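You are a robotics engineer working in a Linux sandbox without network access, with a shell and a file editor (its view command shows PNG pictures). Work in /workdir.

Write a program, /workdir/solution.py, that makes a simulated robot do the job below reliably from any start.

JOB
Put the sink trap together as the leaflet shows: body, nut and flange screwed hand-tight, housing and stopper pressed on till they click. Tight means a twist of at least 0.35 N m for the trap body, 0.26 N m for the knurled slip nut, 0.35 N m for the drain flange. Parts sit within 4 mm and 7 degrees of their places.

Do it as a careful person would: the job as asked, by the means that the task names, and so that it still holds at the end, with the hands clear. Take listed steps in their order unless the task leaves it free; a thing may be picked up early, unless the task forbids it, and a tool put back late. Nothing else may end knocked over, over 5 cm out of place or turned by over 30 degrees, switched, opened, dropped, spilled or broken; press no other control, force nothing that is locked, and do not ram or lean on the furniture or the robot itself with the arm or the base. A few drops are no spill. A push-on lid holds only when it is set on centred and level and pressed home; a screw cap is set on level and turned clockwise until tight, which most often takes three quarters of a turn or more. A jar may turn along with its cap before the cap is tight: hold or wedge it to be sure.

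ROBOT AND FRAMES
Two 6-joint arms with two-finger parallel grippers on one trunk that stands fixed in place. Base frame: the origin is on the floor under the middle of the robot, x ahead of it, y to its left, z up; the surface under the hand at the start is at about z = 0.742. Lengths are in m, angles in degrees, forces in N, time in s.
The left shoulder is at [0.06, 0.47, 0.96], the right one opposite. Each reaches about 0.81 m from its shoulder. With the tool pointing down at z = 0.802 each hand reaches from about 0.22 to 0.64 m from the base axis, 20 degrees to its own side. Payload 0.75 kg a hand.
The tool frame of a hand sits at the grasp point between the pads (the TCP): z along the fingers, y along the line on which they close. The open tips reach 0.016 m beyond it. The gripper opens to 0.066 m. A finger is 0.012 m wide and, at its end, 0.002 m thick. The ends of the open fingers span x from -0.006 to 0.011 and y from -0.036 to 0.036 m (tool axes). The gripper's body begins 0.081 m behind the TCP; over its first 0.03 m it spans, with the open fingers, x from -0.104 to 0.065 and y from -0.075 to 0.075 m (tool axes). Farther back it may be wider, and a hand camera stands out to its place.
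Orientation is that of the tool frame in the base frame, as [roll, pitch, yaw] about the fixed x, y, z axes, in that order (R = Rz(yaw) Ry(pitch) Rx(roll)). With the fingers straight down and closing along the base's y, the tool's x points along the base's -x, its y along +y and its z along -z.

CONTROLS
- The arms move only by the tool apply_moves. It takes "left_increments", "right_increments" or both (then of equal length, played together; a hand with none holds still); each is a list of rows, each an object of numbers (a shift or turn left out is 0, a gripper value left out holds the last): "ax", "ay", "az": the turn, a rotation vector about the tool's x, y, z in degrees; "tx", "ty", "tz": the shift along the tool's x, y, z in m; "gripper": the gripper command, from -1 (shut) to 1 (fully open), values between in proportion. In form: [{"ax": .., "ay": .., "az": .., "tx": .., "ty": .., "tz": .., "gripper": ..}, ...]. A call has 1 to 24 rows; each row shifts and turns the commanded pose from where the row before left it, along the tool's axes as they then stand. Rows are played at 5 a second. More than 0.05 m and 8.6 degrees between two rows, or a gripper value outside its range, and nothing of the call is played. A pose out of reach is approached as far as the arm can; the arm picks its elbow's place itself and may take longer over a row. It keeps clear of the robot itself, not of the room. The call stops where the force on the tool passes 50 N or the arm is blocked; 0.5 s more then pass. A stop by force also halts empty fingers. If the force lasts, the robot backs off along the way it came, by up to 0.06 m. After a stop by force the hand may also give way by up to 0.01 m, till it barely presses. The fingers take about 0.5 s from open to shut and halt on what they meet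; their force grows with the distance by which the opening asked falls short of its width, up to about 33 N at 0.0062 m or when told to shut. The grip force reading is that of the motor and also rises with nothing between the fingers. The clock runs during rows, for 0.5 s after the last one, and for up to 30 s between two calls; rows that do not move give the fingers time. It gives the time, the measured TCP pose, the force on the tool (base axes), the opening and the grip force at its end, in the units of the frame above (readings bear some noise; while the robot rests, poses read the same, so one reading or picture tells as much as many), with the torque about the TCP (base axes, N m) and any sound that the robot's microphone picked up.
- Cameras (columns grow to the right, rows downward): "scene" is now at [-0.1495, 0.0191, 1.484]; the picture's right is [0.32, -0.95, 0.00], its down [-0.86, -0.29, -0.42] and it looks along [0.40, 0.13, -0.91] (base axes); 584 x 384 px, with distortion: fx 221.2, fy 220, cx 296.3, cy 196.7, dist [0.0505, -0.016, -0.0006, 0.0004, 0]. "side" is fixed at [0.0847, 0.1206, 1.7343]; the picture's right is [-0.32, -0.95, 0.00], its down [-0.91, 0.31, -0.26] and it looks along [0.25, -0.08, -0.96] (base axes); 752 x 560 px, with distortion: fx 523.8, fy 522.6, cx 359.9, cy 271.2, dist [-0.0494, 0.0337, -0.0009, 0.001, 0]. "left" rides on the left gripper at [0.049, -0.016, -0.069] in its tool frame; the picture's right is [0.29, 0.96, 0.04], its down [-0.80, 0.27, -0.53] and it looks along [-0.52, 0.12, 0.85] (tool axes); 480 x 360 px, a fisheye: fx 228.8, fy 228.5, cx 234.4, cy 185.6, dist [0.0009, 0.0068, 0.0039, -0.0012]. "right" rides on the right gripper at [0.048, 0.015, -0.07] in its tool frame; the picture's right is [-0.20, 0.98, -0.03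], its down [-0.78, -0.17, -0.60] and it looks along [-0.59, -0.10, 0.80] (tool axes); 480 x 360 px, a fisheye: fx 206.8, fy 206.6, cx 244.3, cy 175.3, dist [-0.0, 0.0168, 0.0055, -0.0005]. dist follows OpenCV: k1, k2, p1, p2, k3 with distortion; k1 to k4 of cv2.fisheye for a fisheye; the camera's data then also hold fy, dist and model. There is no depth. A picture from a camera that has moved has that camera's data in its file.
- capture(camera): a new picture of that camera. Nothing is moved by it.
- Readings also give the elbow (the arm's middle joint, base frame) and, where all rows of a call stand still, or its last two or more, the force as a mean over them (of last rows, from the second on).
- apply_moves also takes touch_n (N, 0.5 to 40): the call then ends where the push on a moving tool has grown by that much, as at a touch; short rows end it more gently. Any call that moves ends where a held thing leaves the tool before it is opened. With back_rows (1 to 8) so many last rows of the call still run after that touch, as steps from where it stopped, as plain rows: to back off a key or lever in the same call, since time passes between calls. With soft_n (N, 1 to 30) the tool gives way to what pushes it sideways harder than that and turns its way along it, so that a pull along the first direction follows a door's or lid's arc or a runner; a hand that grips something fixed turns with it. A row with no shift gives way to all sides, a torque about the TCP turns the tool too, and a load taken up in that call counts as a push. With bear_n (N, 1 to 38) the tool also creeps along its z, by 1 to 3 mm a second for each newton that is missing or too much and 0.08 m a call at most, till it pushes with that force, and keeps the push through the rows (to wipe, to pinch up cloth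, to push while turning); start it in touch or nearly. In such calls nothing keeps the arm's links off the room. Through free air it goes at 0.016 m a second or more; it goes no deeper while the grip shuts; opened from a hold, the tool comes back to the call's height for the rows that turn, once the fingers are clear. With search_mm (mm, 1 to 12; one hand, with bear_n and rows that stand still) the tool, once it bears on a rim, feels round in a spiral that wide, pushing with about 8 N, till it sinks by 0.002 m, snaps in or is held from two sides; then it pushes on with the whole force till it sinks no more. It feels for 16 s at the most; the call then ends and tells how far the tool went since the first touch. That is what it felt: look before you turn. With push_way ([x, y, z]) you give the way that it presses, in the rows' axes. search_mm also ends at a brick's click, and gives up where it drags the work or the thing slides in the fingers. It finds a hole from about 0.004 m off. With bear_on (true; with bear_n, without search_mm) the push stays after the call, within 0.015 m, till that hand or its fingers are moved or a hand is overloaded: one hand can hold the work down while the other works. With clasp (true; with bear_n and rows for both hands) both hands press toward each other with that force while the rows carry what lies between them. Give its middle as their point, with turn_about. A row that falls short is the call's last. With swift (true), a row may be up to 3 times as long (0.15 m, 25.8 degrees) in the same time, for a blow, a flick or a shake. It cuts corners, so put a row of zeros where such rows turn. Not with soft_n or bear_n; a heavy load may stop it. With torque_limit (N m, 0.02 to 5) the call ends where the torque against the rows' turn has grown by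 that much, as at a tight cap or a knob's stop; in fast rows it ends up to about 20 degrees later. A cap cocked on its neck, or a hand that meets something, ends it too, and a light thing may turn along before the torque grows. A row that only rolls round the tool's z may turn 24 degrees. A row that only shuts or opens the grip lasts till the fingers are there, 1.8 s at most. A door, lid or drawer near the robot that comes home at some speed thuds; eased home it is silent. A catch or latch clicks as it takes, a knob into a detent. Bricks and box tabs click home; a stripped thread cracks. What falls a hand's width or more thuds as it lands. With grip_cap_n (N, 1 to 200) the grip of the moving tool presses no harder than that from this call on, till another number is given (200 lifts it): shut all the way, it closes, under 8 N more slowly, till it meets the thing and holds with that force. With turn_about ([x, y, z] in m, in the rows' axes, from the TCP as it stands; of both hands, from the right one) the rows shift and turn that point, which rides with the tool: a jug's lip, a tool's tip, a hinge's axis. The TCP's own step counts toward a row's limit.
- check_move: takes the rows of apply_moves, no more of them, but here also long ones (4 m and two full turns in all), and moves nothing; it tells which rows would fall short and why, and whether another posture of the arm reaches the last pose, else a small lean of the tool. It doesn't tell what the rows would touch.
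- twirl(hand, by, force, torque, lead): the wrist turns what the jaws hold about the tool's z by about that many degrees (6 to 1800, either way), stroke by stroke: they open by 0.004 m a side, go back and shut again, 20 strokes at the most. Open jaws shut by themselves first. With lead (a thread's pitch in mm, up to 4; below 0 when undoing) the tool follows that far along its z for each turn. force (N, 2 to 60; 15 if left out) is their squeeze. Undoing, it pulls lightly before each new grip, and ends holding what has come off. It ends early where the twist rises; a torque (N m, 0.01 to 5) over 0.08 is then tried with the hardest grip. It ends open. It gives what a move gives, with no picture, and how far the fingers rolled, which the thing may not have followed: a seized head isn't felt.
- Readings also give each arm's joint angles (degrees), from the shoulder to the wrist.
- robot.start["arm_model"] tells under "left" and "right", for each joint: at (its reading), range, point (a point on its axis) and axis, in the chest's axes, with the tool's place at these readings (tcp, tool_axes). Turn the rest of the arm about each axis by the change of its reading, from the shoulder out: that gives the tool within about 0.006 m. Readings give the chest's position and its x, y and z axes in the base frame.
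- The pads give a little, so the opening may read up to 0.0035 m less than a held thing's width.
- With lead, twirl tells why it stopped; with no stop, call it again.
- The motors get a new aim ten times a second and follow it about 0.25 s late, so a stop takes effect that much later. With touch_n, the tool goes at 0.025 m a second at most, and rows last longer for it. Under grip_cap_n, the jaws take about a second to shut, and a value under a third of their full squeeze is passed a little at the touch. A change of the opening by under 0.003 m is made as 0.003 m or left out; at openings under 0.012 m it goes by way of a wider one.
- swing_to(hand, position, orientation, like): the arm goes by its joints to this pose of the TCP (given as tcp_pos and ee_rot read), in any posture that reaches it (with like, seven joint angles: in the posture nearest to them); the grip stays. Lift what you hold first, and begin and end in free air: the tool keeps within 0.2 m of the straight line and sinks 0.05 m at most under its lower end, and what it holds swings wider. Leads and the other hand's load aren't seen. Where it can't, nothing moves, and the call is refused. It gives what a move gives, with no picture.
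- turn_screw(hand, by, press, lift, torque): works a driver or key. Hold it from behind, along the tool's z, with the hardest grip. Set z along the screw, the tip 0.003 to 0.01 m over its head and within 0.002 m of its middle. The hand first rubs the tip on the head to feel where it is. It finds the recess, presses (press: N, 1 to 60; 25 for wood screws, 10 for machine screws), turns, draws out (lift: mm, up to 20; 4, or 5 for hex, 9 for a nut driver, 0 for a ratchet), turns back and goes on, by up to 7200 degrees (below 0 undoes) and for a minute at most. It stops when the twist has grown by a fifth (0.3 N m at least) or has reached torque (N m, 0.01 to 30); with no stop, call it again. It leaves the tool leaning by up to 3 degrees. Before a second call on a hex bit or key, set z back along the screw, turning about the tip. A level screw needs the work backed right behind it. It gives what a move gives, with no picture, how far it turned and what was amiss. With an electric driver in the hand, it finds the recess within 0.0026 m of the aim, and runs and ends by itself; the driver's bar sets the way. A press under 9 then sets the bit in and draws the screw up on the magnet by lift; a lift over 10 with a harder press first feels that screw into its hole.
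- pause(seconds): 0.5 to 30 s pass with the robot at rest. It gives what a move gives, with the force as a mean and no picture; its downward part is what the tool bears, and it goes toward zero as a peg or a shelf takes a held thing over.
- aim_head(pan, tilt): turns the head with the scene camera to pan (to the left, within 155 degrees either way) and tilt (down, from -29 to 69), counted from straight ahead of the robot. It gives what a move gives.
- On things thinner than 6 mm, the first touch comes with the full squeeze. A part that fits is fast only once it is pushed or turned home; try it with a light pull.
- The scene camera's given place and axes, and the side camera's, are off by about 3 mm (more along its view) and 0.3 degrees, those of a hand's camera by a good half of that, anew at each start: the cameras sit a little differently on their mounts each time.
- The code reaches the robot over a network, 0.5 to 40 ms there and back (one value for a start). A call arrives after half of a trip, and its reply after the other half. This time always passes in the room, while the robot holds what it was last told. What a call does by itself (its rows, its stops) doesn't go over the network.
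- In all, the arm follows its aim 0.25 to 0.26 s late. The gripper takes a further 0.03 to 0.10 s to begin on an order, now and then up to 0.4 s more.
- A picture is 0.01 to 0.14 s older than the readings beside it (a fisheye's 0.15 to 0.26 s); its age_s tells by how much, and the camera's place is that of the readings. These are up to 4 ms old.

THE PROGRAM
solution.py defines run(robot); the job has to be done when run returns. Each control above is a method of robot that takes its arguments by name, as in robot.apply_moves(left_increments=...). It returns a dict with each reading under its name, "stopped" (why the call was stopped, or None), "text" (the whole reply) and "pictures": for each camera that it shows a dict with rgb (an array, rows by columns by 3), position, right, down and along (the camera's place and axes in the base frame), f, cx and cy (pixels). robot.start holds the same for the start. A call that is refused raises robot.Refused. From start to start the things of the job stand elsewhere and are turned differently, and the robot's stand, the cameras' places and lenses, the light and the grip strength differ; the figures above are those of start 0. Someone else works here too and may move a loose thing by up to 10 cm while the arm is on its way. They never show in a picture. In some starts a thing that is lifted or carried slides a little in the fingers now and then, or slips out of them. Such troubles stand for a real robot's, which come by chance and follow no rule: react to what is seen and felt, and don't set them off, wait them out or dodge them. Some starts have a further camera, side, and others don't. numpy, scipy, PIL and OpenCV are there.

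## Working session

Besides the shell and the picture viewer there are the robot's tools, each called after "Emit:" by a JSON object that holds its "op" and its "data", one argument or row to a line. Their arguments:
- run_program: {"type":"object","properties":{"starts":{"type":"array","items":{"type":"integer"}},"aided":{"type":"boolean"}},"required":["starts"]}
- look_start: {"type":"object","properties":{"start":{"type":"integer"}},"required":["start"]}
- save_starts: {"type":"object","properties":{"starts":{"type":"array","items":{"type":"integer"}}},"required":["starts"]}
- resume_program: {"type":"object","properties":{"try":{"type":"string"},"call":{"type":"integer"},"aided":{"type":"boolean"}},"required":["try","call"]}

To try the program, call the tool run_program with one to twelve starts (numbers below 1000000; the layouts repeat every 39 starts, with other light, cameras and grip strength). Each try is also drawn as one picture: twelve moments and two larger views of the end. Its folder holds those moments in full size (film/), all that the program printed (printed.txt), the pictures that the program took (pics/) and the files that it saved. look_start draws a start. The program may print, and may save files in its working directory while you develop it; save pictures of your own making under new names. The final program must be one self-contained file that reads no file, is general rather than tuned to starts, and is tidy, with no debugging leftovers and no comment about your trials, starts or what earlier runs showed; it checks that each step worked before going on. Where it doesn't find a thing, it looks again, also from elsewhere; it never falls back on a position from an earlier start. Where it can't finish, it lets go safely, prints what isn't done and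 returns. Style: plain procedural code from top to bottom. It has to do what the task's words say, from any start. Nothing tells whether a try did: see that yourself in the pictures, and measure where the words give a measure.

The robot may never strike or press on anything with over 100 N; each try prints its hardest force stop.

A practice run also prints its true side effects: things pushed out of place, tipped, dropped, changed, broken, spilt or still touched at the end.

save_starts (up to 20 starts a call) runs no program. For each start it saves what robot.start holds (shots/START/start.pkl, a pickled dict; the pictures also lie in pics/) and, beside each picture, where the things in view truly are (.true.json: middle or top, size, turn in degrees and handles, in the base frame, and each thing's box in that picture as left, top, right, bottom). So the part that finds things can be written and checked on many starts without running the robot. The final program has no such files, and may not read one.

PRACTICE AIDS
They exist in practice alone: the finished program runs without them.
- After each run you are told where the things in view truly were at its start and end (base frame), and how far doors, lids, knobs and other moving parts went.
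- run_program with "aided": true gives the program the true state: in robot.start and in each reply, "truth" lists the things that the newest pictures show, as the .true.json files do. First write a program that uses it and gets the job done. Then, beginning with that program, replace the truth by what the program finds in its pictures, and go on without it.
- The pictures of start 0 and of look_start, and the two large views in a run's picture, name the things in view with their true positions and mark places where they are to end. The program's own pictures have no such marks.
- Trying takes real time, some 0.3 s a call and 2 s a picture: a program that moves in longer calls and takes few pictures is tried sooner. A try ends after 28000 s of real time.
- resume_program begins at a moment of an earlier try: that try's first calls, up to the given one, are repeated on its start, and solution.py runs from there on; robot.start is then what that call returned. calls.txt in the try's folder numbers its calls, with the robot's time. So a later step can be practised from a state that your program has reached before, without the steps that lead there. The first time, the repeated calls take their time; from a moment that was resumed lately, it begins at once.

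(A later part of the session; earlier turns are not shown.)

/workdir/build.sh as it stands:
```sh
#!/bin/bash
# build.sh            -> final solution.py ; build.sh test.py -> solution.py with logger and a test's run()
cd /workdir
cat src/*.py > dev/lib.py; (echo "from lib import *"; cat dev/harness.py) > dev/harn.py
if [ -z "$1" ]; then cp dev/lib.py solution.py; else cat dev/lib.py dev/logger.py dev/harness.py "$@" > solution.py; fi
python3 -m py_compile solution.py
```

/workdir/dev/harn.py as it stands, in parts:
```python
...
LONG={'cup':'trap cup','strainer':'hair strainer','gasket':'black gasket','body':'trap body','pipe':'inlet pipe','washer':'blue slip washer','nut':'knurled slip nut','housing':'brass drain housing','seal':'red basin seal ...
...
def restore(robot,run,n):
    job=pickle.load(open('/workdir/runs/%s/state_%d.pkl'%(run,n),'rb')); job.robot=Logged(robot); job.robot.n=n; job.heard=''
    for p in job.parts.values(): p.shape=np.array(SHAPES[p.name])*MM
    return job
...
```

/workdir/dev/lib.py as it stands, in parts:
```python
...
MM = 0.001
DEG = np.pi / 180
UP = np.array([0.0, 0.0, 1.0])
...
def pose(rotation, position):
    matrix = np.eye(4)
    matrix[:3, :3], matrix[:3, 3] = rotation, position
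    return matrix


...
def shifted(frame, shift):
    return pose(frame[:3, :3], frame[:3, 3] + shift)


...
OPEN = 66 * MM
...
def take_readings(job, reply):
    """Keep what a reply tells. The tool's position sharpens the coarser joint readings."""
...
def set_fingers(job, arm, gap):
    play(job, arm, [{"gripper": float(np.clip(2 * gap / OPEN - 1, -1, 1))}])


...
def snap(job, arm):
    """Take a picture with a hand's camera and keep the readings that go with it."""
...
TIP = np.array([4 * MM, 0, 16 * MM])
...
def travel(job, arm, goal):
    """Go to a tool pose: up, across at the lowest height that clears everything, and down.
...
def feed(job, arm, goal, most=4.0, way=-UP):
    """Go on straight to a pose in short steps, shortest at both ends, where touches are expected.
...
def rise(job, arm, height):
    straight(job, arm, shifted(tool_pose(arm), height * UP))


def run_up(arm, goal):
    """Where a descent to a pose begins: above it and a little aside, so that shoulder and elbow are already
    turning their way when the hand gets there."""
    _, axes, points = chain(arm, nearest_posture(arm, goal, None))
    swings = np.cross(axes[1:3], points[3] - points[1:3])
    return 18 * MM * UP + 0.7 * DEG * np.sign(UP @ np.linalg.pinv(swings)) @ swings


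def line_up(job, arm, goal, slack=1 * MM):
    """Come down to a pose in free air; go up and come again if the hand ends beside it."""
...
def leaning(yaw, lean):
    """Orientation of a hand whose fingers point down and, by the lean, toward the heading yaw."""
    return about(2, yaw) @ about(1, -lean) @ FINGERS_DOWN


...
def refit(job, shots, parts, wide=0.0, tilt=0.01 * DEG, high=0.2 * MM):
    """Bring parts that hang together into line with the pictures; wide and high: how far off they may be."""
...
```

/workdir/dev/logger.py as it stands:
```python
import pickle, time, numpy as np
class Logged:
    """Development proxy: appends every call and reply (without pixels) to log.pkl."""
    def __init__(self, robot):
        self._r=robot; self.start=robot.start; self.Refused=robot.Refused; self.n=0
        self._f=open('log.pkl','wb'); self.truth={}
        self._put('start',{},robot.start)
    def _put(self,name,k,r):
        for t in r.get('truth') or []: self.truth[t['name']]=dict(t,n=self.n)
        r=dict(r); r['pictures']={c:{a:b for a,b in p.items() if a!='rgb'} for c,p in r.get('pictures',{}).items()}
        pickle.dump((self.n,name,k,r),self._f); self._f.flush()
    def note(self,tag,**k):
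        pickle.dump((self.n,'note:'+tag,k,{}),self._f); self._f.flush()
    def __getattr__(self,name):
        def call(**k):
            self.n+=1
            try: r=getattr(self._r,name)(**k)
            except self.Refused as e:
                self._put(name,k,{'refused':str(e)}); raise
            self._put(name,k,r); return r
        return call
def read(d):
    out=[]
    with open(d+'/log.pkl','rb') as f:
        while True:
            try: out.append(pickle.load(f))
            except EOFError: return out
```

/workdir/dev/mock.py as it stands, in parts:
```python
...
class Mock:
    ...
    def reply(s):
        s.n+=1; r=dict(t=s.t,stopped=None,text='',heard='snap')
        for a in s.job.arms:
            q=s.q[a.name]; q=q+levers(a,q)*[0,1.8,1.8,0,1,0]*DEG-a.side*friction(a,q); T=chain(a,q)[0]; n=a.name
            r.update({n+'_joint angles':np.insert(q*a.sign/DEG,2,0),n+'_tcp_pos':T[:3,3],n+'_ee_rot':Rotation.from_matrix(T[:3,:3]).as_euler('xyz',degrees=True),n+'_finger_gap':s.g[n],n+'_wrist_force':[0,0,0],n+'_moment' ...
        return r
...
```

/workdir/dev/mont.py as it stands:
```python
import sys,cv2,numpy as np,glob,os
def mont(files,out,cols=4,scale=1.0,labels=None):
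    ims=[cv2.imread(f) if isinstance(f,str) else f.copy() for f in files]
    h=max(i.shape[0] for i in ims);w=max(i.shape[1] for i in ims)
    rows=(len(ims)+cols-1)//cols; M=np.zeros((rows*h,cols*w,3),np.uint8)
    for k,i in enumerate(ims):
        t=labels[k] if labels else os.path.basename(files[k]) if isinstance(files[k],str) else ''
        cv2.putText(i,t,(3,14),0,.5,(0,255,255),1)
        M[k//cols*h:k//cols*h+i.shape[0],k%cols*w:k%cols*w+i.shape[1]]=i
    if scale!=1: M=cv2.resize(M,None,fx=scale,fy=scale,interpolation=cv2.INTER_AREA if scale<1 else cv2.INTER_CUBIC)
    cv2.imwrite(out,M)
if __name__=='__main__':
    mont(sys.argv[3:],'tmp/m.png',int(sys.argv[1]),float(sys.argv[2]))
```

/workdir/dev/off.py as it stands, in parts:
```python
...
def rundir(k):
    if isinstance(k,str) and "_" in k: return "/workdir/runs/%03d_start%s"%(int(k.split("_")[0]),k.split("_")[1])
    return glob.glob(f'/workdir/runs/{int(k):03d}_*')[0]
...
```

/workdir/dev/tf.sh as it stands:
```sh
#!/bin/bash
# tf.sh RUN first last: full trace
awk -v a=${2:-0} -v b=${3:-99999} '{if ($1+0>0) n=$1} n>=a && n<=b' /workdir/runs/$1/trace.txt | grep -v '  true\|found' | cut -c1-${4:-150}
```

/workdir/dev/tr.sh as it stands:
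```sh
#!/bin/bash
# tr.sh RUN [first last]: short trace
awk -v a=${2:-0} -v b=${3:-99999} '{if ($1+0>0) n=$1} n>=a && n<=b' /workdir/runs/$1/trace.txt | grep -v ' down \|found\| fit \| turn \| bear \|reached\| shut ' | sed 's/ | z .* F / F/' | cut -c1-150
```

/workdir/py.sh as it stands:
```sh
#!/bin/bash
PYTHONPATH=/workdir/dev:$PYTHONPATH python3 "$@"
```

```bash
cd /workdir; grep -h "seated" runs/050_start*/trace.txt | cut -c1-40; dev/tf.sh 050_start7 270 548 | grep -v " down \| turn \|found\| bear " | sed 's/tilt \[[^]]*\]//; s/ttilt//' | cut -c1-130 | tail -60
```

```text
235 seated 0.87 -1.14 | z 93.0 gap 65.9 
641 seated -0.43 -1.17 | z 171.0 gap 65.
182 seated 0.85 -0.51 | z 94.9 gap 65.8 
1436 seated -1.06 -0.04 | z 172.7 gap 65
196 seated 1.17 -0.4 | z 91.1 gap 66.0 F
611 seated 0.85 -1.43 | z 168.4 gap 66.0
192 seated 1.17 0.3 | z 89.5 gap 66.0 F 
619 seated -0.02 -0.21 | z 171.0 gap 66.
270 fit cup x1  score 0.47 moved [ 0.75 -0.57  0.05]  z -0.5 | err [ 0.51 -0.43 -0.24]  0 yaw 93.0
270 fit cup x1  score 0.48 moved [ 0.07 -0.07  0.03]  z -0.5 | err [ 0.57 -0.50 -0.21]  0 yaw 93.0
270 ring seen 4.0 0.5 0.0 | z 93.7 gap 65.9 F [ 3.40 -2.80 -1.30] Mz 0.00 
270 ===== take body left 30.0 -46.81 31.94 2.76 | z 93.7 gap 65.9 F [ 3.40 -2.80 -1.30] Mz 0.00 
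274 fit body x1  score 0.36 moved [ 1.20 -0.54 -2.33]  z -1.9 | err [ 1.10 -0.41 -1.67]  0 yaw -83.0
296 shut w 37.3 | z 48.3 gap 35.5 F [-2.51  2.55  2.81] Mz 0.02 
298 fit body x1 held score 0.21 moved [ 3.52 -2.39 -0.50]  z 18.9 | err [ 0.92 -2.30 -2.30]  1 yaw -82.0
298 fit body x1 held score 0.39 moved [ 3.47  0.31  1.95]  z 21.5 | err [ 0.80 -0.52  0.13]  1 yaw -82.0
303 fit body x1 held score 0.48 moved [ 0.09 -0.12 -0.07]  z 66.7 | err [ 1.26 -1.08  0.94]  15 yaw -79.0
303 fit body x1 held score 0.48 moved [ 0.10 -0.13 -0.07]  z 66.7 | err [ 1.26 -1.08  0.93]  15 yaw -79.0
303 fit cup x1  score 0.52 moved [ 0.33  0.03 -0.25]  z -0.7 | err [ 0.90 -0.47 -0.46]  0 yaw 93.0
303 fit cup x1  score 0.53 moved [ 0.16 -0.02 -0.04]  z -0.8 | err [ 1.06 -0.49 -0.50]  0 yaw 93.0
312 fit body x1 held score 0.47 moved [-0.43 -0.35  0.34]  z 54.7 | err [ 0.41  0.13  0.10]  1 yaw -4.0
312 fit body x1 held score 0.47 moved [-0.55 -0.44  1.01]  z 55.4 | err [ 0.02 -0.12  0.77]  1 yaw -4.0
317 rests 0.09 | z 96.4 gap 35.5 F [-2.30  1.90  4.80] Mz 0.09 
324 fit body x2  score 0.35 moved [-0.60  0.11 -0.15]  z 48.5 | err [ 0.30 -0.91  0.34]  0 yaw -5.0
324 fit body x1  score 0.39 moved [ 0.06  0.02 -0.90]  z 47.6 | err [ 0.36 -0.89 -0.56]  0 yaw -5.0
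338 reached 93.74 | z 93.2 gap 51.5 F [ 1.80 -1.10  1.60] Mz 0.01 
339 shut w 37.3 | z 92.8 gap 35.5 F [-1.90  2.06  2.95] Mz -0.01 
356 fit body x2  score 0.34 moved [ 0.60  0.15 -0.02]  z 45.8 | err [ 0.35 -0.92 -0.19]  0 yaw 45.0
356 fit body x2  score 0.34 moved [-0.64  0.15 -0.02]  z 45.8 | err [ 0.31 -0.93 -0.19]  0 yaw 45.0
356 fit body x1  score 0.36 moved [-0.00  0.03 -0.12]  z 45.7 | err [ 0.31 -0.89 -0.31]  0 yaw 45.0
371 reached 91.88 | z 91.3 gap 51.5 F [ 0.20 -0.70  2.70] Mz 0.03 
372 shut w 37.3 | z 90.8 gap 35.0 F [-0.47  0.25  1.76] Mz 0.03 
386 fit body x2  score 0.34 moved [-0.05 -0.60  0.09]  z 44.5 | err [-0.01 -0.36 -1.39]  0 yaw -178.0
386 fit body x2  score 0.34 moved [ 1.15 -0.60  0.09]  z 44.5 | err [-0.01 -0.36 -1.39]  0 yaw -178.0
386 fit body x1  score 0.35 moved [ 0.03 -0.01  0.55]  z 45.1 | err [ 0.02 -0.37 -0.84]  0 yaw -178.0
411 reached 67.72 | z 67.0 gap 65.9 F [ 1.50 -0.30  2.10] Mz -0.01 
412 shut w 50.3 | z 66.3 gap 49.8 F [-0.45  0.69  3.42] Mz 0.00 
417 fit body x2  score 0.40 moved [ 1.12  0.55 -0.01]  z 171.5 | err [-0.50  0.25 -1.03]  1 yaw -178.0
417 fit cup x1  score 0.39 moved [-0.79 -0.56  0.01]  z 125.8 | err [-0.84 -0.61 -0.50]  1 yaw 35.0
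431 shut w 50.3 | z 143.7 gap 49.1 F [-2.82 -3.60  3.66] Mz 0.07 
466 fit body x2  score 0.33 moved [-1.25  0.32 -0.11]  z 45.0 | err [-0.03 -0.39  0.05]  0 yaw 141.0
466 fit body x2  score 0.33 moved [-0.05  0.32 -0.11]  z 45.0 | err [-0.03 -0.39  0.05]  0 yaw 141.0
466 fit body x1  score 0.36 moved [ 0.10 -0.02 -0.82]  z 44.1 | err [ 0.08 -0.40 -0.77]  0 yaw 141.0
489 reached 66.84 | z 66.1 gap 65.8 F [ 0.40 -0.30  2.50] Mz -0.05 
490 shut w 50.3 | z 65.8 gap 49.8 F [ 1.24 -0.82  7.40] Mz 0.05 
495 fit body x2  score 0.35 moved [ 2.30  1.60  2.49]  z 173.2 | err [ 1.32  1.05  1.55]  1 yaw 141.0
495 fit body x2  score 0.35 moved [ 2.30  2.79  2.49]  z 173.2 | err [ 1.32  1.04  1.55]  1 yaw 141.0
495 fit cup x1  score 0.35 moved [ 0.01  0.47  0.05]  z 128.4 | err [ 1.07  1.06  1.94]  1 yaw 35.0
509 shut w 50.3 | z 145.5 gap 49.0 F [-2.57 -4.37  2.65] Mz -0.04 
544 fit body x2  score 0.36 moved [ 0.37 -0.20  0.03]  z 44.1 | err [ 0.09 -0.97 -0.74]  0 yaw 102.0
544 fit body x1  score 0.38 moved [-0.04  0.02  0.26]  z 44.4 | err [ 0.05 -0.95 -0.48]  0 yaw 102.0
547 TROUBLE the body isn't screwed home ['add_part', 'screw']
```

```bash
cd /workdir && dev/tr.sh 050_start7 182 270 | cut -c1-60; dev/tf.sh 050_start7 324 1380 | grep " turn \|true body\|true gasket\|TROUBLE\|fit body x1\|shows on" | awk '{ if ($2=="turn") { for(i=1;i<=NF;i++) if($i=="Mz") printf "%d:%s ", $3,$(i+1) } else print "\n" substr($0,1,140) }' | cut -c1-330 | grep -v '^$'
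```

```text
182 seated 0.85 -0.51 F[ 2.20 -3.20 -1.90] Mz -0.03 
  true cup [ 441.00  112.00  737.76] yaw 93.0 tilt 0 @ 182
  true strainer [-1.07  0.00  8.00] yaw 145.0 tilt 0 @ 182
182 ===== take gasket left 0.0 304.38 -43.17 0.56 F[ 2.20 -3
225 hooked [ 0.50  1.26 -8.85] [-0.68 -0.73 -0.00] F[-0.40 -
233 ring seen 6.0 2.55 78.69 F[ 0.70 -2.30 -1.40] Mz -0.01 
262 ring felt 3.32 F[-1.90  3.00 13.40] Mz 0.00 
270 ring seen 4.0 0.5 0.0 F[ 3.40 -2.80 -1.30] Mz 0.00 
  true strainer [-1.07  0.00  8.00] yaw 146.0 tilt 0 @ 270
  true gasket [  1.07   0.00  42.73] yaw -96.0 tilt 0 @ 270
270 ===== take body left 30.0 -46.81 31.94 2.76 F[ 3.40 -2.8
324 fit body x1  score 0.39 moved [ 0.06  0.02 -0.90] tilt [ 0.00 -0.00] z 47.6 | err [ 0.36 -0.89 -0.56] ttilt 0 yaw -5.0
45:0.08 90:0.02 135:0.02 180:0.03 225:0.05 270:0.04 311:0.03 
356 fit body x1  score 0.36 moved [-0.00  0.03 -0.12] tilt [ 0.00 -0.00] z 45.7 | err [ 0.31 -0.89 -0.31] ttilt 0 yaw 45.0
356:0.05 401:0.06 446:0.04 491:0.14 536:0.23 
386 fit body x1  score 0.35 moved [ 0.03 -0.01  0.55] tilt [-0.00  0.00] z 45.1 | err [ 0.02 -0.37 -0.84] ttilt 0 yaw -178.0
1106:0.02 1112:0.04 1118:0.05 1124:0.22 1126:0.26 1128:0.30 1130:0.29 1132:0.26 1134:0.28 1136:0.23 1138:0.41 1140:0.41 1142:0.41 1144:0.38 
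466 fit body x1  score 0.36 moved [ 0.10 -0.02 -0.82] tilt [-0.00  0.00] z 44.1 | err [ 0.08 -0.40 -0.77] ttilt 0 yaw 141.0
1150:0.26 1152:0.46 1154:0.64 1154:0.03 1160:0.15 1166:0.14 1172:0.20 1174:0.42 1176:0.34 1178:0.39 1180:0.27 1182:0.29 1184:0.28 
544 fit body x1  score 0.38 moved [-0.04  0.02  0.26] tilt [-0.00  0.00] z 44.4 | err [ 0.05 -0.95 -0.48] ttilt 0 yaw 102.0
547 TROUBLE the body isn't screwed home ['add_part', 'screw']
592 shows on trap 0.43 [-0.45 -0.01 43.21] | z 350.8 gap 65.8 F [ 0.18  0.17 -2.22] Mz -0.03 
600 fit body x1  score 0.38 moved [-0.02  0.01 -0.10] tilt [-0.00  0.00] z 44.3 | err [-0.35 -1.18 -0.60] ttilt 0 yaw 102.0
1190:0.26 1192:0.25 1194:0.25 1196:0.35 1198:0.42 1200:0.37 1202:0.35 1204:0.39 1206:0.36 1208:0.39 1210:0.40 
678 fit body x1  score 0.31 moved [ 0.02 -0.03 -0.27] tilt [-0.00  0.00] z 44.0 | err [-1.41 -0.14 -0.91] ttilt 0 yaw 79.0
1216:0.26 1218:0.05 1224:0.05 1230:0.11 1236:0.08 1242:0.27 1244:0.29 1246:0.30 1248:0.25 1250:0.37 1252:0.41 1254:0.38 1256:0.38 1258:0.42 
756 fit body x1  score 0.35 moved [-0.03 -0.01  0.19] tilt [ 0.00  0.00] z 44.2 | err [ 0.01 -0.98 -0.70] ttilt 0 yaw 33.0
1264:0.39 1266:0.40 1268:0.27 1270:0.27 1272:0.29 1274:0.25 1276:0.26 1278:0.26 1280:0.27 1282:0.29 
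830 fit body x1  score 0.37 moved [-0.02 -0.01 -0.01] tilt [-0.00 -0.00] z 44.2 | err [ 0.17 -0.10 -0.72] ttilt 0 yaw 11.0
1288:0.39 1290:0.39 1292:0.35 1294:0.38 1296:0.37 1298:0.39 1300:0.38 1302:0.31 1304:0.28 
903 fit body x1  score 0.36 moved [-0.01  0.01  0.05] tilt [ 0.00  0.00] z 44.2 | err [ 0.39 -0.65 -0.68] ttilt 0 yaw -9.0
1310:0.28 1312:0.29 1314:0.23 1316:0.31 1318:0.40 1320:0.39 1322:0.36 1324:0.37 1326:0.38 1328:0.41 
978 fit body x1  score 0.37 moved [ 0.00 -0.01 -0.11] tilt [ 0.00  0.00] z 44.1 | err [-0.81 -0.88 -0.80] ttilt 0 yaw -30.0
1334:0.40 1336:0.27 1338:0.26 1340:0.26 1342:0.28 1344:0.27 1346:0.29 1348:0.29 1350:0.32 
1054 fit body x1  score 0.37 moved [ 0.02 -0.02 -0.13] tilt [ 0.00  0.00] z 43.9 | err [-0.28 -0.74  0.06] ttilt 0 yaw -49.0
1356:0.36 1358:0.38 1360:0.41 1362:0.39 1364:0.37 1366:0.39 1368:0.29 1370:0.26 1372:0.27 
1127 fit body x1  score 0.39 moved [-0.00 -0.01  0.17] tilt [ 0.00  0.00] z 44.1 | err [-0.19 -0.44  0.26] ttilt 0 yaw -69.0
1378:0.07 1384:0.07 1390:0.08 1396:0.04 1402:0.07 1408:0.05 1414:0.09 1420:0.07 1426:0.09 1432:0.09 1438:0.08 1444:0.07 1450:0.07 1456:0.10 1462:0.09 1468:0.05 1474:0.07 1480:0.08 1486:0.08 1492:0.07 1498:0.07 1504:0.06 1510:0.08 1516:0.06 1522:0.06 1528:0.08 1534:0.07 1540:0.09 1546:0.08 1552:0.09 1558:0.02 1564:0.07 1570:0.06 
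1231 fit body x1  score 0.37 moved [ 0.02 -0.04 -1.20] tilt [ 0.00  0.00] z 42.7 | err [-0.42 -0.79 -0.12] ttilt 0 yaw 63.0
1234 TROUBLE the body isn't screwed home ['add_part', 'screw']
1279 shows on trap 0.42 [  0.12   0.62  41.56] | z 351.7 gap 64.6 F [-0.08 -0.03 -2.30] Mz -0.04 
1287 fit body x1  score 0.36 moved [ 0.02 -0.00 -0.17] tilt [ 0.00  0.00] z 42.5 | err [-0.38 -0.92 -0.32] ttilt 0 yaw 63.0
1606:0.09 1612:0.10 1618:0.07 1624:0.06 1630:0.10 1636:0.11 1642:0.06 1648:0.03 1654:0.08 1660:0.08 1666:0.06 1672:0.05 1678:0.08 1684:0.06 1690:0.05 1696:0.08 1702:0.06 1708:0.24 1710:0.30 1712:0.42 1714:0.52 1716:0.62 1717:0.63 
1376 fit body x1  score 0.37 moved [ 0.03 -0.01 -0.70] tilt [ 0.00  0.00] z 41.6 | err [ 0.21 -0.69 -1.13] ttilt 0 yaw -49.0
```

```bash
cd /workdir && for d in runs/04[1-4]_start* runs/050_start[6-9]; do echo -n "$d $(grep -o 'scale [0-9.]*' $d/printed.txt) "; grep "true gasket" $d/trace.txt | head -2 | tr '\n' ' ' | sed 's/true gasket//g'; echo; done; cat tmp/q2.py; python3 - <<'EOF'
import sys; sys.path.insert(0,'/workdir/dev')
from logger import read
import numpy as np
for d,a,b in (('044_start4',295,800),('050_start7',230,1380)):
  last=None
  for n,name,k,r in read('/workdir/runs/'+d):
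    if a<=n<=b and r.get('truth'):
        T={t['name']:t for t in r['truth']}
        if 'black gasket' in T and 'trap cup' in T:
            g,c=T['black gasket'],T['trap cup']; s=(tuple(np.round((np.array(g['centre'])-c['centre'])*1000).astype(int).tolist()),g.get('tilt'),int((g['yaw']-c['yaw'])%360))
            if s!=last: print(n,s,end='; ')
            last=s
  print(g['size'],c['size'])
EOF
```

```text
runs/041_start3  
runs/042_start0 scale 0.933    [-96.45 152.18   8.42] yaw 116.0 tilt 0 @ 134    [  0.00   0.00  40.58] yaw 95.0 tilt 1 @ 321 
runs/042_start15 scale 1.075    [  0.00   0.00  39.38] yaw -110.0 tilt 0 @ 271    [  0.00   0.00  40.31] yaw -116.0 tilt 0 @ 491 
runs/042_start5 scale 0.965    [  0.00   0.00  40.04] yaw 86.0 tilt 0 @ 297    [  0.00   0.00  40.04] yaw -91.0 tilt 0 @ 559 
runs/042_start8 scale 1.085    [  36.88  247.11    6.98] yaw 72.0 tilt 0 @ 136    [  0.92   0.92  40.17] yaw 60.0 tilt 0 @ 337 
runs/043_start15  
runs/044_start1 scale 0.954    [-121.54  373.02    7.74] yaw -85.0 tilt 0 @ 93    [  0.00   0.00  40.22] yaw 110.0 tilt 1 @ 388 
runs/044_start15 scale 1.072    [  0.00   0.00  39.43] yaw -109.0 tilt 0 @ 276    [ 0.00 -0.93 39.43] yaw -115.0 tilt 0 @ 536 
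runs/044_start2 scale 1.057    [-19.88 362.50   6.52] yaw -87.0 tilt 0 @ 199    [-19.88 362.50   6.52] yaw -87.0 tilt 0 @ 264 
runs/044_start4 scale 0.926    [-63.71 496.72   9.38] yaw 95.0 tilt 0 @ 200    [  0.00   0.00  40.70] yaw -80.0 tilt 0 @ 621 
runs/044_start6 scale 0.950    [  0.00   1.05  39.24] yaw 87.0 tilt 0 @ 266    [  0.00   1.05  39.24] yaw 87.0 tilt 0 @ 271 
runs/044_start7 scale 0.932    [34.33 46.13 -0.17] yaw 36.0 tilt 180 @ 553    [30.04 51.49 -0.17] yaw 36.0 tilt 180 @ 978 
runs/044_start8 scale 1.085    [  0.92   0.00  40.17] yaw 68.0 tilt 0 @ 274    [-0.92  0.00 40.17] yaw 69.0 tilt 0 @ 304 
runs/044_start9 scale 1.027    [  0.00   0.00  40.08] yaw 106.0 tilt 0 @ 261    [ 0.00 -0.97 40.08] yaw 107.0 tilt 0 @ 329 
runs/050_start6 scale 0.952    [-48.34 334.19   7.69] yaw -110.0 tilt 0 @ 93    [  0.00   0.00  40.26] yaw 84.0 tilt 1 @ 316 
runs/050_start7 scale 0.932    [  1.07   0.00  42.73] yaw -96.0 tilt 0 @ 270    [  0.00   0.00  42.73] yaw 170.0 tilt 0 @ 548 
runs/050_start8 scale 1.087    [-0.92 -0.92 40.15] yaw 64.0 tilt 0 @ 280    [  0.92   0.00  40.15] yaw 51.0 tilt 0 @ 553 
runs/050_start9 scale 1.029    [  0.97   0.00  41.03] yaw 69.0 tilt 1 @ 293    [  0.00   0.00  40.05] yaw -109.0 tilt 0 @ 550 
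from off import *
k=sys.argv[1]; a,b=int(sys.argv[2]),int(sys.argv[3]); names=sys.argv[4:]
for n,name,kw,r in read(rundir(k)):
    if a<=n<=b and 'left_tcp_pos' in r:
        h=[x for x in('left','right') if x+'_increments' in kw or kw.get('camera')==x or kw.get('hand')==x]; h=h[0] if h else 'left'
        rows=kw.get(h+'_increments',[])
        T={t['name']:t for t in r.get('truth') or []}
        print(n,name[:5],h[0],len(rows),'t%.1f'%r['t'],np.array(r[h+'_tcp_pos'])*1000,'gap',r[h+'_finger_gap'],'gf',r[h+'_gripper_force'],'F',r[h+'_wrist_force'],r.get('heard') or '',*[(x,(np.array(T[LONG[x]]['centre'])*1000).round().astype(int).tolist(),T[LONG[x]].get('tilt'),T[LONG[x]]['yaw']) for x in names if LONG[x] in T])
295 ((0, 1, 21), 9, 32); 316 ((0, 1, 21), 7, 32); 317 ((1, 1, 21), 6, 31); 318 ((1, 0, 20), 6, 31); 319 ((0, 0, 19), 6, 31); 320 ((0, 0, 19), 7, 31); 321 ((0, 1, 19), 6, 31); 322 ((0, 1, 18), 5, 31); 323 ((0, 0, 17), 3, 32); 349 ((1, 1, 17), 3, 32); 350 ((0, 1, 16), 3, 32); 351 ((0, 1, 17), 3, 32); 352 ((0, 1, 17), 2, 32); 353 ((1, 1, 17), 3, 31); 393 ((0, 1, 17), 1, 31); 394 ((0, 1, 16), 1, 31); 424 ((0, 1, 16), 0, 31); 426 ((0, 0, 16), 0, 31); 460 ((0, 0, 16), 1, 31); 462 ((0, 0, 16), 0, 31); 485 ((0, 1, 15), 1, 31); 488 ((0, 0, 15), 1, 31); 489 ((0, 1, 16), 0, 31); 513 ((0, 0, 16), 1, 31); 514 ((0, 1, 16), 0, 31); 517 ((1, 1, 16), 0, 31); 554 ((1, 1, 16), 1, 31); 555 ((0, 1, 16), 1, 31); 588 ((0, 1, 15), 0, 31); 589 ((0, 1, 16), 0, 31); 590 ((0, 0, 16), 0, 31); 616 ((0, 0, 15), 0, 31); 687 ((0, 1, 16), 0, 31); 690 ((1, 1, 15), 0, 31); 691 ((1, 1, 16), 0, 31); 692 ((1, 1, 15), 0, 31); 720 ((0, 1, 15), 0, 31); 721 ((0, 1, 15), 1, 31); 723 ((0, 1, 15), 1, 32); 755 ((0, 1, 15), 1, 31); 756 ((0, 1, 15), 0, 31); 757 ((0, 0, 16), 0, 31); 758 ((1, 0, 15), 0, 31); 760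 ((0, 0, 15), 1, 32); 785 ((0, 0, 15), 0, 32); 787 ((1, 1, 15), 0, 32); 788 ((1, 1, 15), 1, 32); [0.05, 0.05, 0.003] [0.05, 0.05, 0.048]
230 ((0, 0, 20), 8, 172); 259 ((0, 0, 18), 1, 171); 260 ((1, 0, 18), 0, 171); 262 ((1, 0, 17), 1, 171); 264 ((1, 0, 17), 0, 171); 315 ((1, -1, 17), 1, 171); 316 ((0, -1, 17), 1, 171); 317 ((1, -1, 17), 1, 171); 318 ((0, 0, 17), 0, 171); 342 ((1, 0, 17), 0, 171); 343 ((1, -1, 17), 1, 171); 347 ((1, -1, 17), 1, 170); 348 ((1, -1, 17), 1, 171); 349 ((1, -1, 17), 0, 171); 374 ((1, 0, 17), 0, 171); 376 ((1, 0, 17), 1, 171); 377 ((0, 0, 17), 1, 170); 378 ((0, 0, 17), 0, 170); 413 ((0, 0, 17), 1, 170); 431 ((1, 0, 18), 1, 170); 432 ((1, 0, 17), 1, 170); 433 ((0, 0, 17), 1, 170); 437 ((0, 0, 17), 1, 168); 438 ((0, 0, 17), 1, 166); 439 ((0, 0, 17), 1, 164); 440 ((0, 0, 17), 1, 162); 441 ((0, 0, 17), 1, 160); 442 ((0, 0, 17), 1, 158); 443 ((0, 0, 17), 1, 157); 444 ((0, 0, 17), 1, 155); 445 ((0, 0, 17), 1, 153); 446 ((0, 0, 17), 1, 151); 447 ((0, 0, 18), 1, 151); 448 ((1, 0, 17), 1, 151); 450 ((1, 0, 18), 1, 151); 451 ((1, 0, 17), 2, 151); 452 ((0, 0, 17), 1, 151); 453 ((1, 0, 18), 2, 151); 454 ((1, 0, 17), 2, 151); 455 ((0, 0, 18), 2, 151); 456 ((1, -1, 18), 1, 151); 458 ((0, 0, 18), 1, 151); 459 ((0, 0, 17), 0, 151); 491 ((0, -1, 17), 1, 151); 509 ((0, 0, 17), 1, 151); 510 ((1, 0, 17), 1, 151); 511 ((1, 0, 17), 1, 149); 513 ((1, 0, 17), 1, 148); 514 ((1, 0, 17), 0, 147); 517 ((0, 0, 17), 0, 146); 519 ((0, 0, 17), 0, 144); 520 ((0, 0, 17), 0, 142); 521 ((0, 0, 17), 0, 139); 522 ((0, 0, 17), 0, 137); 523 ((0, 0, 17), 0, 135); 527 ((0, 0, 17), 1, 136); 531 ((-1, 0, 17), 1, 136); 532 ((0, 0, 17), 1, 136); 535 ((0, -1, 17), 1, 136); 537 ((0, -1, 17), 0, 136); 538 ((0, 0, 17), 0, 136); 627 ((0, 0, 17), 1, 136); 647 ((1, 0, 17), 1, 132); 648 ((1, 0, 17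), 1, 130); 649 ((0, 0, 17), 1, 128); 650 ((0, 0, 17), 1, 127); 651 ((0, 0, 17), 1, 125); 652 ((0, 0, 17), 1, 122); 653 ((0, 0, 17), 1, 120); 654 ((0, 0, 17), 1, 118); 655 ((0, 0, 17), 1, 117); 656 ((0, 0, 17), 1, 114); 657 ((0, 0, 17), 1, 113); 658 ((0, 0, 17), 1, 112); 661 ((0, 0, 17), 0, 112); 662 ((-1, 0, 17), 0, 111); 663 ((0, 0, 17), 0, 111); 665 ((0, 0, 16), 0, 111); 666 ((0, 0, 17), 0, 111); 702 ((0, 0, 17), 0, 112); 703 ((0, 0, 17), 1, 111); 704 ((1, -1, 17), 1, 111); 706 ((0, -1, 17), 1, 111); 715 ((0, 0, 17), 1, 111); 721 ((0, 0, 17), 0, 111); 723 ((1, -1, 17), 1, 109); 724 ((1, 0, 17), 1, 109); 728 ((0, 0, 17), 1, 104); 729 ((0, 0, 17), 1, 102); 730 ((0, 0, 16), 1, 100); 731 ((0, 0, 16), 1, 98); 732 ((0, 0, 16), 1, 97); 733 ((0, 0, 16), 1, 95); 734 ((0, 0, 16), 1, 93); 735 ((0, 0, 16), 1, 91); 736 ((0, 0, 16), 1, 89); 738 ((1, 0, 16), 1, 89); 740 ((0, 0, 17), 1, 90); 741 ((0, 1, 17), 1, 90); 742 ((0, 0, 17), 1, 90); 745 ((0, 0, 16), 1, 90); 746 ((1, 0, 17), 1, 90); 747 ((0, 1, 16), 1, 90); 748 ((0, 1, 17), 1, 90); 749 ((1, 0, 17), 1, 89); 750 ((0, 0, 16), 0, 89); 781 ((0, 0, 16), 1, 89); 782 ((0, 0, 17), 1, 89); 801 ((0, 0, 17), 1, 86); 802 ((0, 0, 16), 1, 84); 803 ((0, 0, 17), 1, 81); 804 ((0, 0, 17), 1, 79); 805 ((0, 0, 17), 1, 77); 806 ((0, 0, 17), 1, 75); 807 ((0, 0, 17), 1, 73); 808 ((0, 0, 17), 1, 71); 809 ((0, 0, 17), 1, 69); 810 ((1, 0, 17), 1, 67); 811 ((0, 0, 17), 1, 67); 812 ((0, -1, 17), 1, 67); 814 ((1, 0, 16), 1, 67); 815 ((0, 0, 16), 1, 67); 816 ((0, 0, 17), 1, 67); 817 ((0, 1, 16), 1, 67); 818 ((0, 0, 17), 1, 67); 819 ((0, 0, 16), 1, 67); 822 ((1, 0, 17), 1, 67); 824 ((0, 0, 16), 0, 67); 854 ((1, 0, 16), 1, 67); 855 ((1, -1, 16), 1, 67); 864 ((1, -1, 17), 1, 67); 872 ((0, 0, 17), 1, 67); 874 ((0, 0, 17), 1, 64); 875 ((0, 0, 17), 1, 62); 876 ((0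, 0, 17), 1, 60); 877 ((0, 0, 17), 1, 59); 878 ((0, 0, 17), 1, 57); 879 ((0, 0, 17), 1, 55); 880 ((0, 0, 17), 1, 53); 881 ((0, 0, 17), 1, 50); 882 ((0, 0, 17), 1, 49); 883 ((0, 0, 17), 1, 48); 886 ((0, 0, 16), 0, 48); 887 ((0, 0, 17), 0, 48); 889 ((0, 0, 17), 1, 48); 890 ((0, 0, 17), 0, 48); 891 ((0, 0, 16), 1, 48); 893 ((0, 0, 17), 0, 48); 895 ((0, 0, 16), 0, 48); 926 ((-1, 0, 16), 0, 48); 927 ((0, 0, 17), 0, 48); 945 ((0, 0, 16), 0, 48); 947 ((0, 0, 17), 1, 44); 948 ((0, 0, 17), 1, 42); 949 ((0, 0, 17), 1, 40); 950 ((0, 0, 17), 1, 38); 951 ((0, 0, 17), 1, 37); 952 ((0, 0, 17), 1, 35); 953 ((0, 0, 17), 1, 33); 954 ((0, 0, 17), 1, 31); 955 ((0, 0, 17), 1, 28); 956 ((0, 0, 17), 1, 27); 957 ((0, 0, 16), 1, 27); 960 ((0, 0, 16), 0, 27); 961 ((0, 0, 17), 1, 27); 962 ((0, 0, 16), 0, 27); 964 ((0, 0, 16), 0, 26); 966 ((0, 0, 17), 0, 26); 968 ((0, 0, 16), 0, 26); 1003 ((0, 0, 16), 0, 27); 1004 ((0, 0, 17), 1, 27); 1022 ((0, 0, 17), 0, 27); 1023 ((0, 0, 16), 0, 27); 1024 ((1, 0, 16), 0, 24); 1025 ((0, 0, 16), 0, 21); 1026 ((0, 0, 16), 0, 19); 1027 ((0, 0, 16), 0, 17); 1028 ((0, 0, 16), 0, 15); 1029 ((0, 0, 16), 0, 13); 1030 ((0, 0, 16), 0, 11); 1031 ((0, 0, 16), 0, 9); 1032 ((0, 0, 16), 0, 7); 1034 ((0, 0, 17), 0, 7); 1037 ((0, 0, 17), 0, 8); 1038 ((0, 0, 16), 0, 8); 1039 ((0, 0, 17), 0, 8); 1040 ((-1, 0, 16), 0, 8); 1041 ((0, 0, 16), 0, 8); 1078 ((0, 1, 16), 0, 8); 1079 ((0, 0, 16), 0, 7); 1097 ((0, 0, 16), 1, 7); 1098 ((0, 0, 16), 1, 8); 1099 ((0, 0, 16), 1, 4); 1100 ((0, 0, 16), 0, 2); 1101 ((0, 0, 16), 0, 1); 1102 ((0, -1, 16), 0, 359); 1103 ((0, 0, 16), 0, 356); 1104 ((0, 0, 16), 0, 354); 1105 ((0, 0, 16), 0, 351); 1106 ((0, 0, 16), 0, 350); 1107 ((0, 0, 16), 0, 348); 1111 ((0, 0, 16), 1, 348); 1115 ((0, -1, 16), 1, 348); 1116 ((0, 0, 16), 1, 348); 1117 ((1, 0, 16), 1, 348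); 1118 ((1, -1, 16), 1, 348); 1119 ((0, 0, 16), 1, 348); 1121 ((0, 0, 16), 0, 348); 1151 ((0, 0, 16), 0, 347); 1152 ((0, 0, 16), 1, 347); 1171 ((0, 0, 17), 0, 348); 1173 ((0, 0, 16), 0, 344); 1174 ((0, 0, 16), 1, 344); 1175 ((0, 0, 16), 0, 344); 1187 ((0, 1, 16), 0, 344); 1188 ((-1, 1, 16), 0, 344); 1191 ((0, 1, 16), 1, 344); 1192 ((0, 0, 16), 1, 344); 1198 ((-1, 0, 16), 1, 344); 1200 ((0, 0, 16), 1, 344); 1201 ((0, 1, 16), 1, 344); 1203 ((0, 1, 15), 1, 344); 1205 ((0, 0, 15), 1, 344); 1206 ((0, 1, 15), 1, 344); 1214 ((0, 0, 15), 1, 344); 1215 ((0, 1, 15), 1, 344); 1219 ((-1, 1, 15), 1, 344); 1220 ((0, 0, 15), 1, 344); 1222 ((0, 1, 15), 1, 344); 1224 ((0, 0, 15), 0, 344); 1313 ((0, 0, 15), 1, 344); 1314 ((0, 0, 14), 1, 344); 1331 ((0, 0, 15), 0, 344); 1333 ((-1, 0, 15), 0, 344); 1336 ((0, 1, 15), 0, 344); 1338 ((-1, 1, 15), 0, 344); 1340 ((-1, 1, 15), 1, 344); 1342 ((0, 1, 15), 1, 344); 1344 ((0, 0, 15), 1, 344); 1345 ((0, 0, 15), 1, 343); 1346 ((0, 1, 15), 1, 344); 1347 ((0, 0, 15), 1, 343); 1348 ((0, 0, 15), 1, 342); 1349 ((0, 0, 15), 1, 343); 1353 ((0, 0, 15), 1, 342); 1354 ((0, 0, 15), 1, 343); 1356 ((-1, 1, 15), 1, 343); 1357 ((-1, 0, 15), 1, 343); 1359 ((0, 0, 14), 1, 343); 1360 ((-1, 0, 15), 1, 343); 1361 ((0, 1, 14), 1, 343); 1362 ((0, 1, 15), 1, 343); 1363 ((0, 1, 14), 1, 343); 1364 ((-1, 1, 14), 1, 343); 1365 ((0, 1, 14), 1, 343); 1366 ((-1, 0, 14), 1, 343); 1367 ((0, 1, 14), 1, 343); 1368 ((-1, 1, 15), 1, 343); 1370 ((0, 0, 14), 0, 343); [0.05, 0.05, 0.003] [0.05, 0.05, 0.048]grep: runs/043_start15/trace.txt: No such file or directory
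```

```bash
cd /workdir && cat > tmp/h1.py <<'EOF'
# h1.py RUN a b part [ref]: true pose history of a part relative to another, only bigger changes
from off import *
k=sys.argv[1]; a,b=int(sys.argv[2]),int(sys.argv[3]); p=LONG[sys.argv[4]]; ref=LONG[sys.argv[5]] if len(sys.argv)>5 else None
last=None; T={}; c=0
for n,name,kw,r in read(rundir(k)):
    now={t['name']:t for t in r.get('truth') or []}; T.update(now)
    if a<=n<=b and p in now and (ref is None or ref in now):
        s=np.r_[(np.array(T[p]['centre'])-(T[ref]['centre'] if ref else 0))*1000,T[p].get('tilt',0)].round().astype(int)
        if last is None or (abs(s-last)>[2,2,1,2]).any():
            last=s; c+=1
            if c<45: print(n,*s,end='; ')
print()
EOF
./py.sh tmp/h1.py 50_9 660 1501 washer pipe; dev/tr.sh 050_start9 619 1501 | grep "felt \|hooked\|take" | awk '{printf "%s:%s ",$1,$4}'; dev/tr.sh 050_start9 619 2343 | grep "true washer\|true pipe\|true seal\|true housing" | cut -c1-70
```

```text
660 0 -4 42 4; 663 2 -3 36 32; 681 -1 -3 35 31; 682 1 -2 35 26; 705 2 0 35 23; 748 2 -1 37 12; 750 2 -1 36 19; 751 2 -1 35 24; 757 3 -1 35 27; 758 4 -1 35 30; 759 1 -1 35 25; 828 2 -1 37 15; 831 1 -2 36 21; 832 1 -1 35 27; 902 1 -2 38 12; 903 2 -1 37 16; 904 1 -1 36 21; 905 1 -2 35 26; 1080 1 -1 35 23; 1081 1 -2 35 20; 1083 2 -1 36 17; 1084 1 -1 35 25; 1419 1 -1 35 22; 1420 2 -1 38 11; 1421 2 -1 37 16; 1422 2 -1 36 19; 1423 2 -1 36 23; 1424 2 -1 35 27; 1447 1 -1 36 23; 1449 1 -1 35 26; 1477 1 -1 34 23; 1480 1 0 34 19; 1483 1 0 31 14; 1484 0 0 17 10; 1485 0 1 -3 0; 
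619:washer 662:1.27 707:37.34 730:36.49 756:28.56 783:31.21 810:32.12 834:28.42 859:33.86 883:37.94 909:29.22 935:31.17 938:washer 1040:38.11 1063:38.16 1089:29.36 1115:31.93 1144:31.9 1168:28.58 1196:34.33 1218:38.4 1246:29.85 1272:32.52 1275:washer 1377:37.78 1402:37.58 1427:29.2 1454:31.53 1493:-0.08 1501:nut   true pipe [  0.00   0.00  67.24] yaw -146.0 tilt 0 @ 619
  true pipe [  0.97   0.97  67.24] yaw -154.0 tilt 0 @ 939
  true washer [   1.94    0.00  135.76] yaw -98.0 tilt 25 @ 939
  true housing [ 160.40 -147.76    0.67] yaw 77.0 tilt 0 @ 939
  true seal [-19.44 210.95   7.92] yaw -93.0 tilt 0 @ 939
  true pipe [  0.00   0.97  67.24] yaw -154.0 tilt 0 @ 1276
  true washer [  0.97  -0.97 135.76] yaw -97.0 tilt 27 @ 1276
  true housing [ 159.42 -149.70    0.67] yaw 77.0 tilt 0 @ 1276
  true seal [-20.41 209.97   7.92] yaw -93.0 tilt 0 @ 1276
  true pipe [  0.97   0.97  67.24] yaw -155.0 tilt 0 @ 1501
  true washer [  0.00   0.97  98.82] yaw -96.0 tilt 0 @ 1501
  true pipe [-0.97  0.00 67.24] yaw 32.0 tilt 0 @ 1747
  true washer [-0.97  0.00 98.82] yaw 79.0 tilt 0 @ 1747
  true housing [ 166.23 -151.65    0.67] yaw 77.0 tilt 0 @ 1747
  true seal [-13.61 208.03   7.92] yaw -93.0 tilt 0 @ 1747
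  true washer [  0.00   0.00  98.82] yaw 76.0 tilt 0 @ 1881
  true housing [   0.00    0.00  128.01] yaw 101.0 tilt 0 @ 1957
  true pipe [  0.00   0.00  67.24] yaw 26.0 tilt 0 @ 2051
  true washer [  0.00   0.00  98.82] yaw 76.0 tilt 0 @ 2051
  true housing [   0.00    0.00  128.01] yaw 101.0 tilt 0 @ 2051
  true seal [-21.39 -16.53 137.21] yaw 135.0 tilt 95 @ 2051
  true pipe [  0.00   0.00  67.24] yaw 26.0 tilt 0 @ 2159
  true washer [  0.00   0.00  98.82] yaw 76.0 tilt 0 @ 2159
  true housing [   0.00    0.00  128.01] yaw 101.0 tilt 0 @ 2159
  true seal [-40.83 -35.00   0.14] yaw 175.0 tilt 180 @ 2159
  true pipe [  0.97   0.00  67.24] yaw 22.0 tilt 0 @ 2222
  true washer [  0.00   0.00  98.82] yaw 73.0 tilt 0 @ 2222
  true housing [   0.97    0.00  128.01] yaw 97.0 tilt 0 @ 2222
  true seal [-51.52 -15.55   0.14] yaw 156.0 tilt 180 @ 2222
  true pipe [-58.33  65.13 -13.44] yaw 44.0 tilt 94 @ 2335
  true washer [-50.55  56.38  22.03] yaw 42.0 tilt 90 @ 2335
  true housing [-86.52  97.21   1.64] yaw 38.0 tilt 94 @ 2335
  true seal [-98.18 109.85  17.64] yaw -139.0 tilt 86 @ 2335
```

```bash
cd /workdir && dev/tf.sh 050_start9 645 668 | cut -c1-150 | sed 's/tilt \[[^]]*\]//' | tail -16; cat > tmp/t1.py <<'EOF'
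def run(robot):
    job=restore(robot,'050_start9',88); arm=job.arms[0]
    for name in ('washer','seal','gasket'):
        p=job.parts[name]; w=2*p.shape[0,1]*job.scale
        set_fingers(job,arm,OPEN)
        R=leaning(-90*DEG,0); goal=lambda:pose(R,p.frame[:3,3]-1*MM*UP-R@TIP)
        travel(job,arm,shifted(goal(),12*MM*UP+run_up(arm,goal())))
        refit(job,[snap(job,arm)],[p],wide=8*MM,high=5*MM)
        line_up(job,arm,shifted(goal(),10*MM*UP)); print(name,'left',feed(job,arm,goal())/MM,'w %.1f'%(w/MM))
        for less in (-3,1,4.2,7.5,20):
            set_fingers(job,arm,w-less*MM); take_readings(job,job.robot.pause(seconds=.5)); snap(job,arm)
            print('  ',less,'gap %.1f'%((arm.gap-w)/MM),'gf',job.reply['left_gripper_force'],{k:v for k,v in job.robot.truth[LONG[name]].items() if k not in('name','box','boxes')})
        set_fingers(job,arm,OPEN); rise(job,arm,40*MM)
EOF
./build.sh tmp/t1.py
```

```text
648   down want 2.0 miss [  0.93   1.67  10.90] push 1.0 | z 164.8 gap 2.3 F [ 0.00  1.10  1.30] Mz 0.03 
649   down want 2.0 miss [-0.16  0.02  8.72] push 0.4 | z 162.7 gap 2.3 F [ 0.40 -0.40  2.40] Mz -0.01 
650   down want 2.0 miss [-0.06 -0.08  7.01] push 0.4 | z 161.0 gap 2.3 F [ 0.40 -0.30  2.20] Mz 0.03 
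651   down want 2.0 miss [ 0.25 -0.71  4.62] push 0.0 | z 158.7 gap 2.3 F [ 1.40 -0.40  2.00] Mz 0.01 
652   down want 2.0 miss [-0.35 -0.23  2.20] push 0.0 | z 156.3 gap 2.3 F [ 1.40 -1.30  1.50] Mz 0.03 
653   down want 2.0 miss [-0.76 -0.25  0.31] push 0.1 | z 154.5 gap 2.3 F [ 0.40 -0.70  1.60] Mz 0.00 
654 fit washer x1 held score 0.50 moved [-0.07  0.04  0.00]  z 151.3 | err [-1.93  3.12  2.89] ttilt 7 yaw -79.0
654 fit washer x1 held score 0.51 moved [ 1.06 -2.37 -2.20]  z 149.2 | err [-0.75  0.79  0.69] ttilt 7 yaw -79.0
655   down want 2.0 miss [-0.74 -0.62  7.70] push 1.3 | z 153.8 gap 2.3 F [ 0.30 -0.90  1.20] Mz 0.02 
656   down want 2.0 miss [-1.04 -0.24  5.79] push 0.7 | z 152.0 gap 2.3 F [-0.60 -0.70  0.60] Mz 0.05 
657   down want 2.0 miss [-0.43 -0.08  3.29] push 0.1 | z 149.5 gap 2.3 F [ 0.90 -0.30  1.80] Mz 0.05 
658   down want 2.0 miss [-0.44 -0.27  1.30] push 0.1 | z 147.6 gap 2.3 F [-1.40  2.10  3.60] Mz -0.01 
659   down want 1.3 miss [-0.11 -1.12  1.31] push 1.4 | z 147.6 gap 2.3 F [-0.20 -0.60  2.70] Mz 0.02 
660   down want 1.3 miss [ 0.09 -1.13  0.82] push 2.2 | z 147.1 gap 2.3 F [ 1.20 -1.80  2.80] Mz 0.02 
661   down want 1.2 miss [ 0.11 -0.95  0.20] push 1.4 | z 146.6 gap 2.3 F [-0.30 -1.00  5.80] Mz 0.02 
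662 hooked [ 1.27 -0.94 -8.68] [-0.85 -0.52 -0.00] | z 145.7 gap 2.3 F [ 0.70 -2.80  6.20] Mz -0.02 
```

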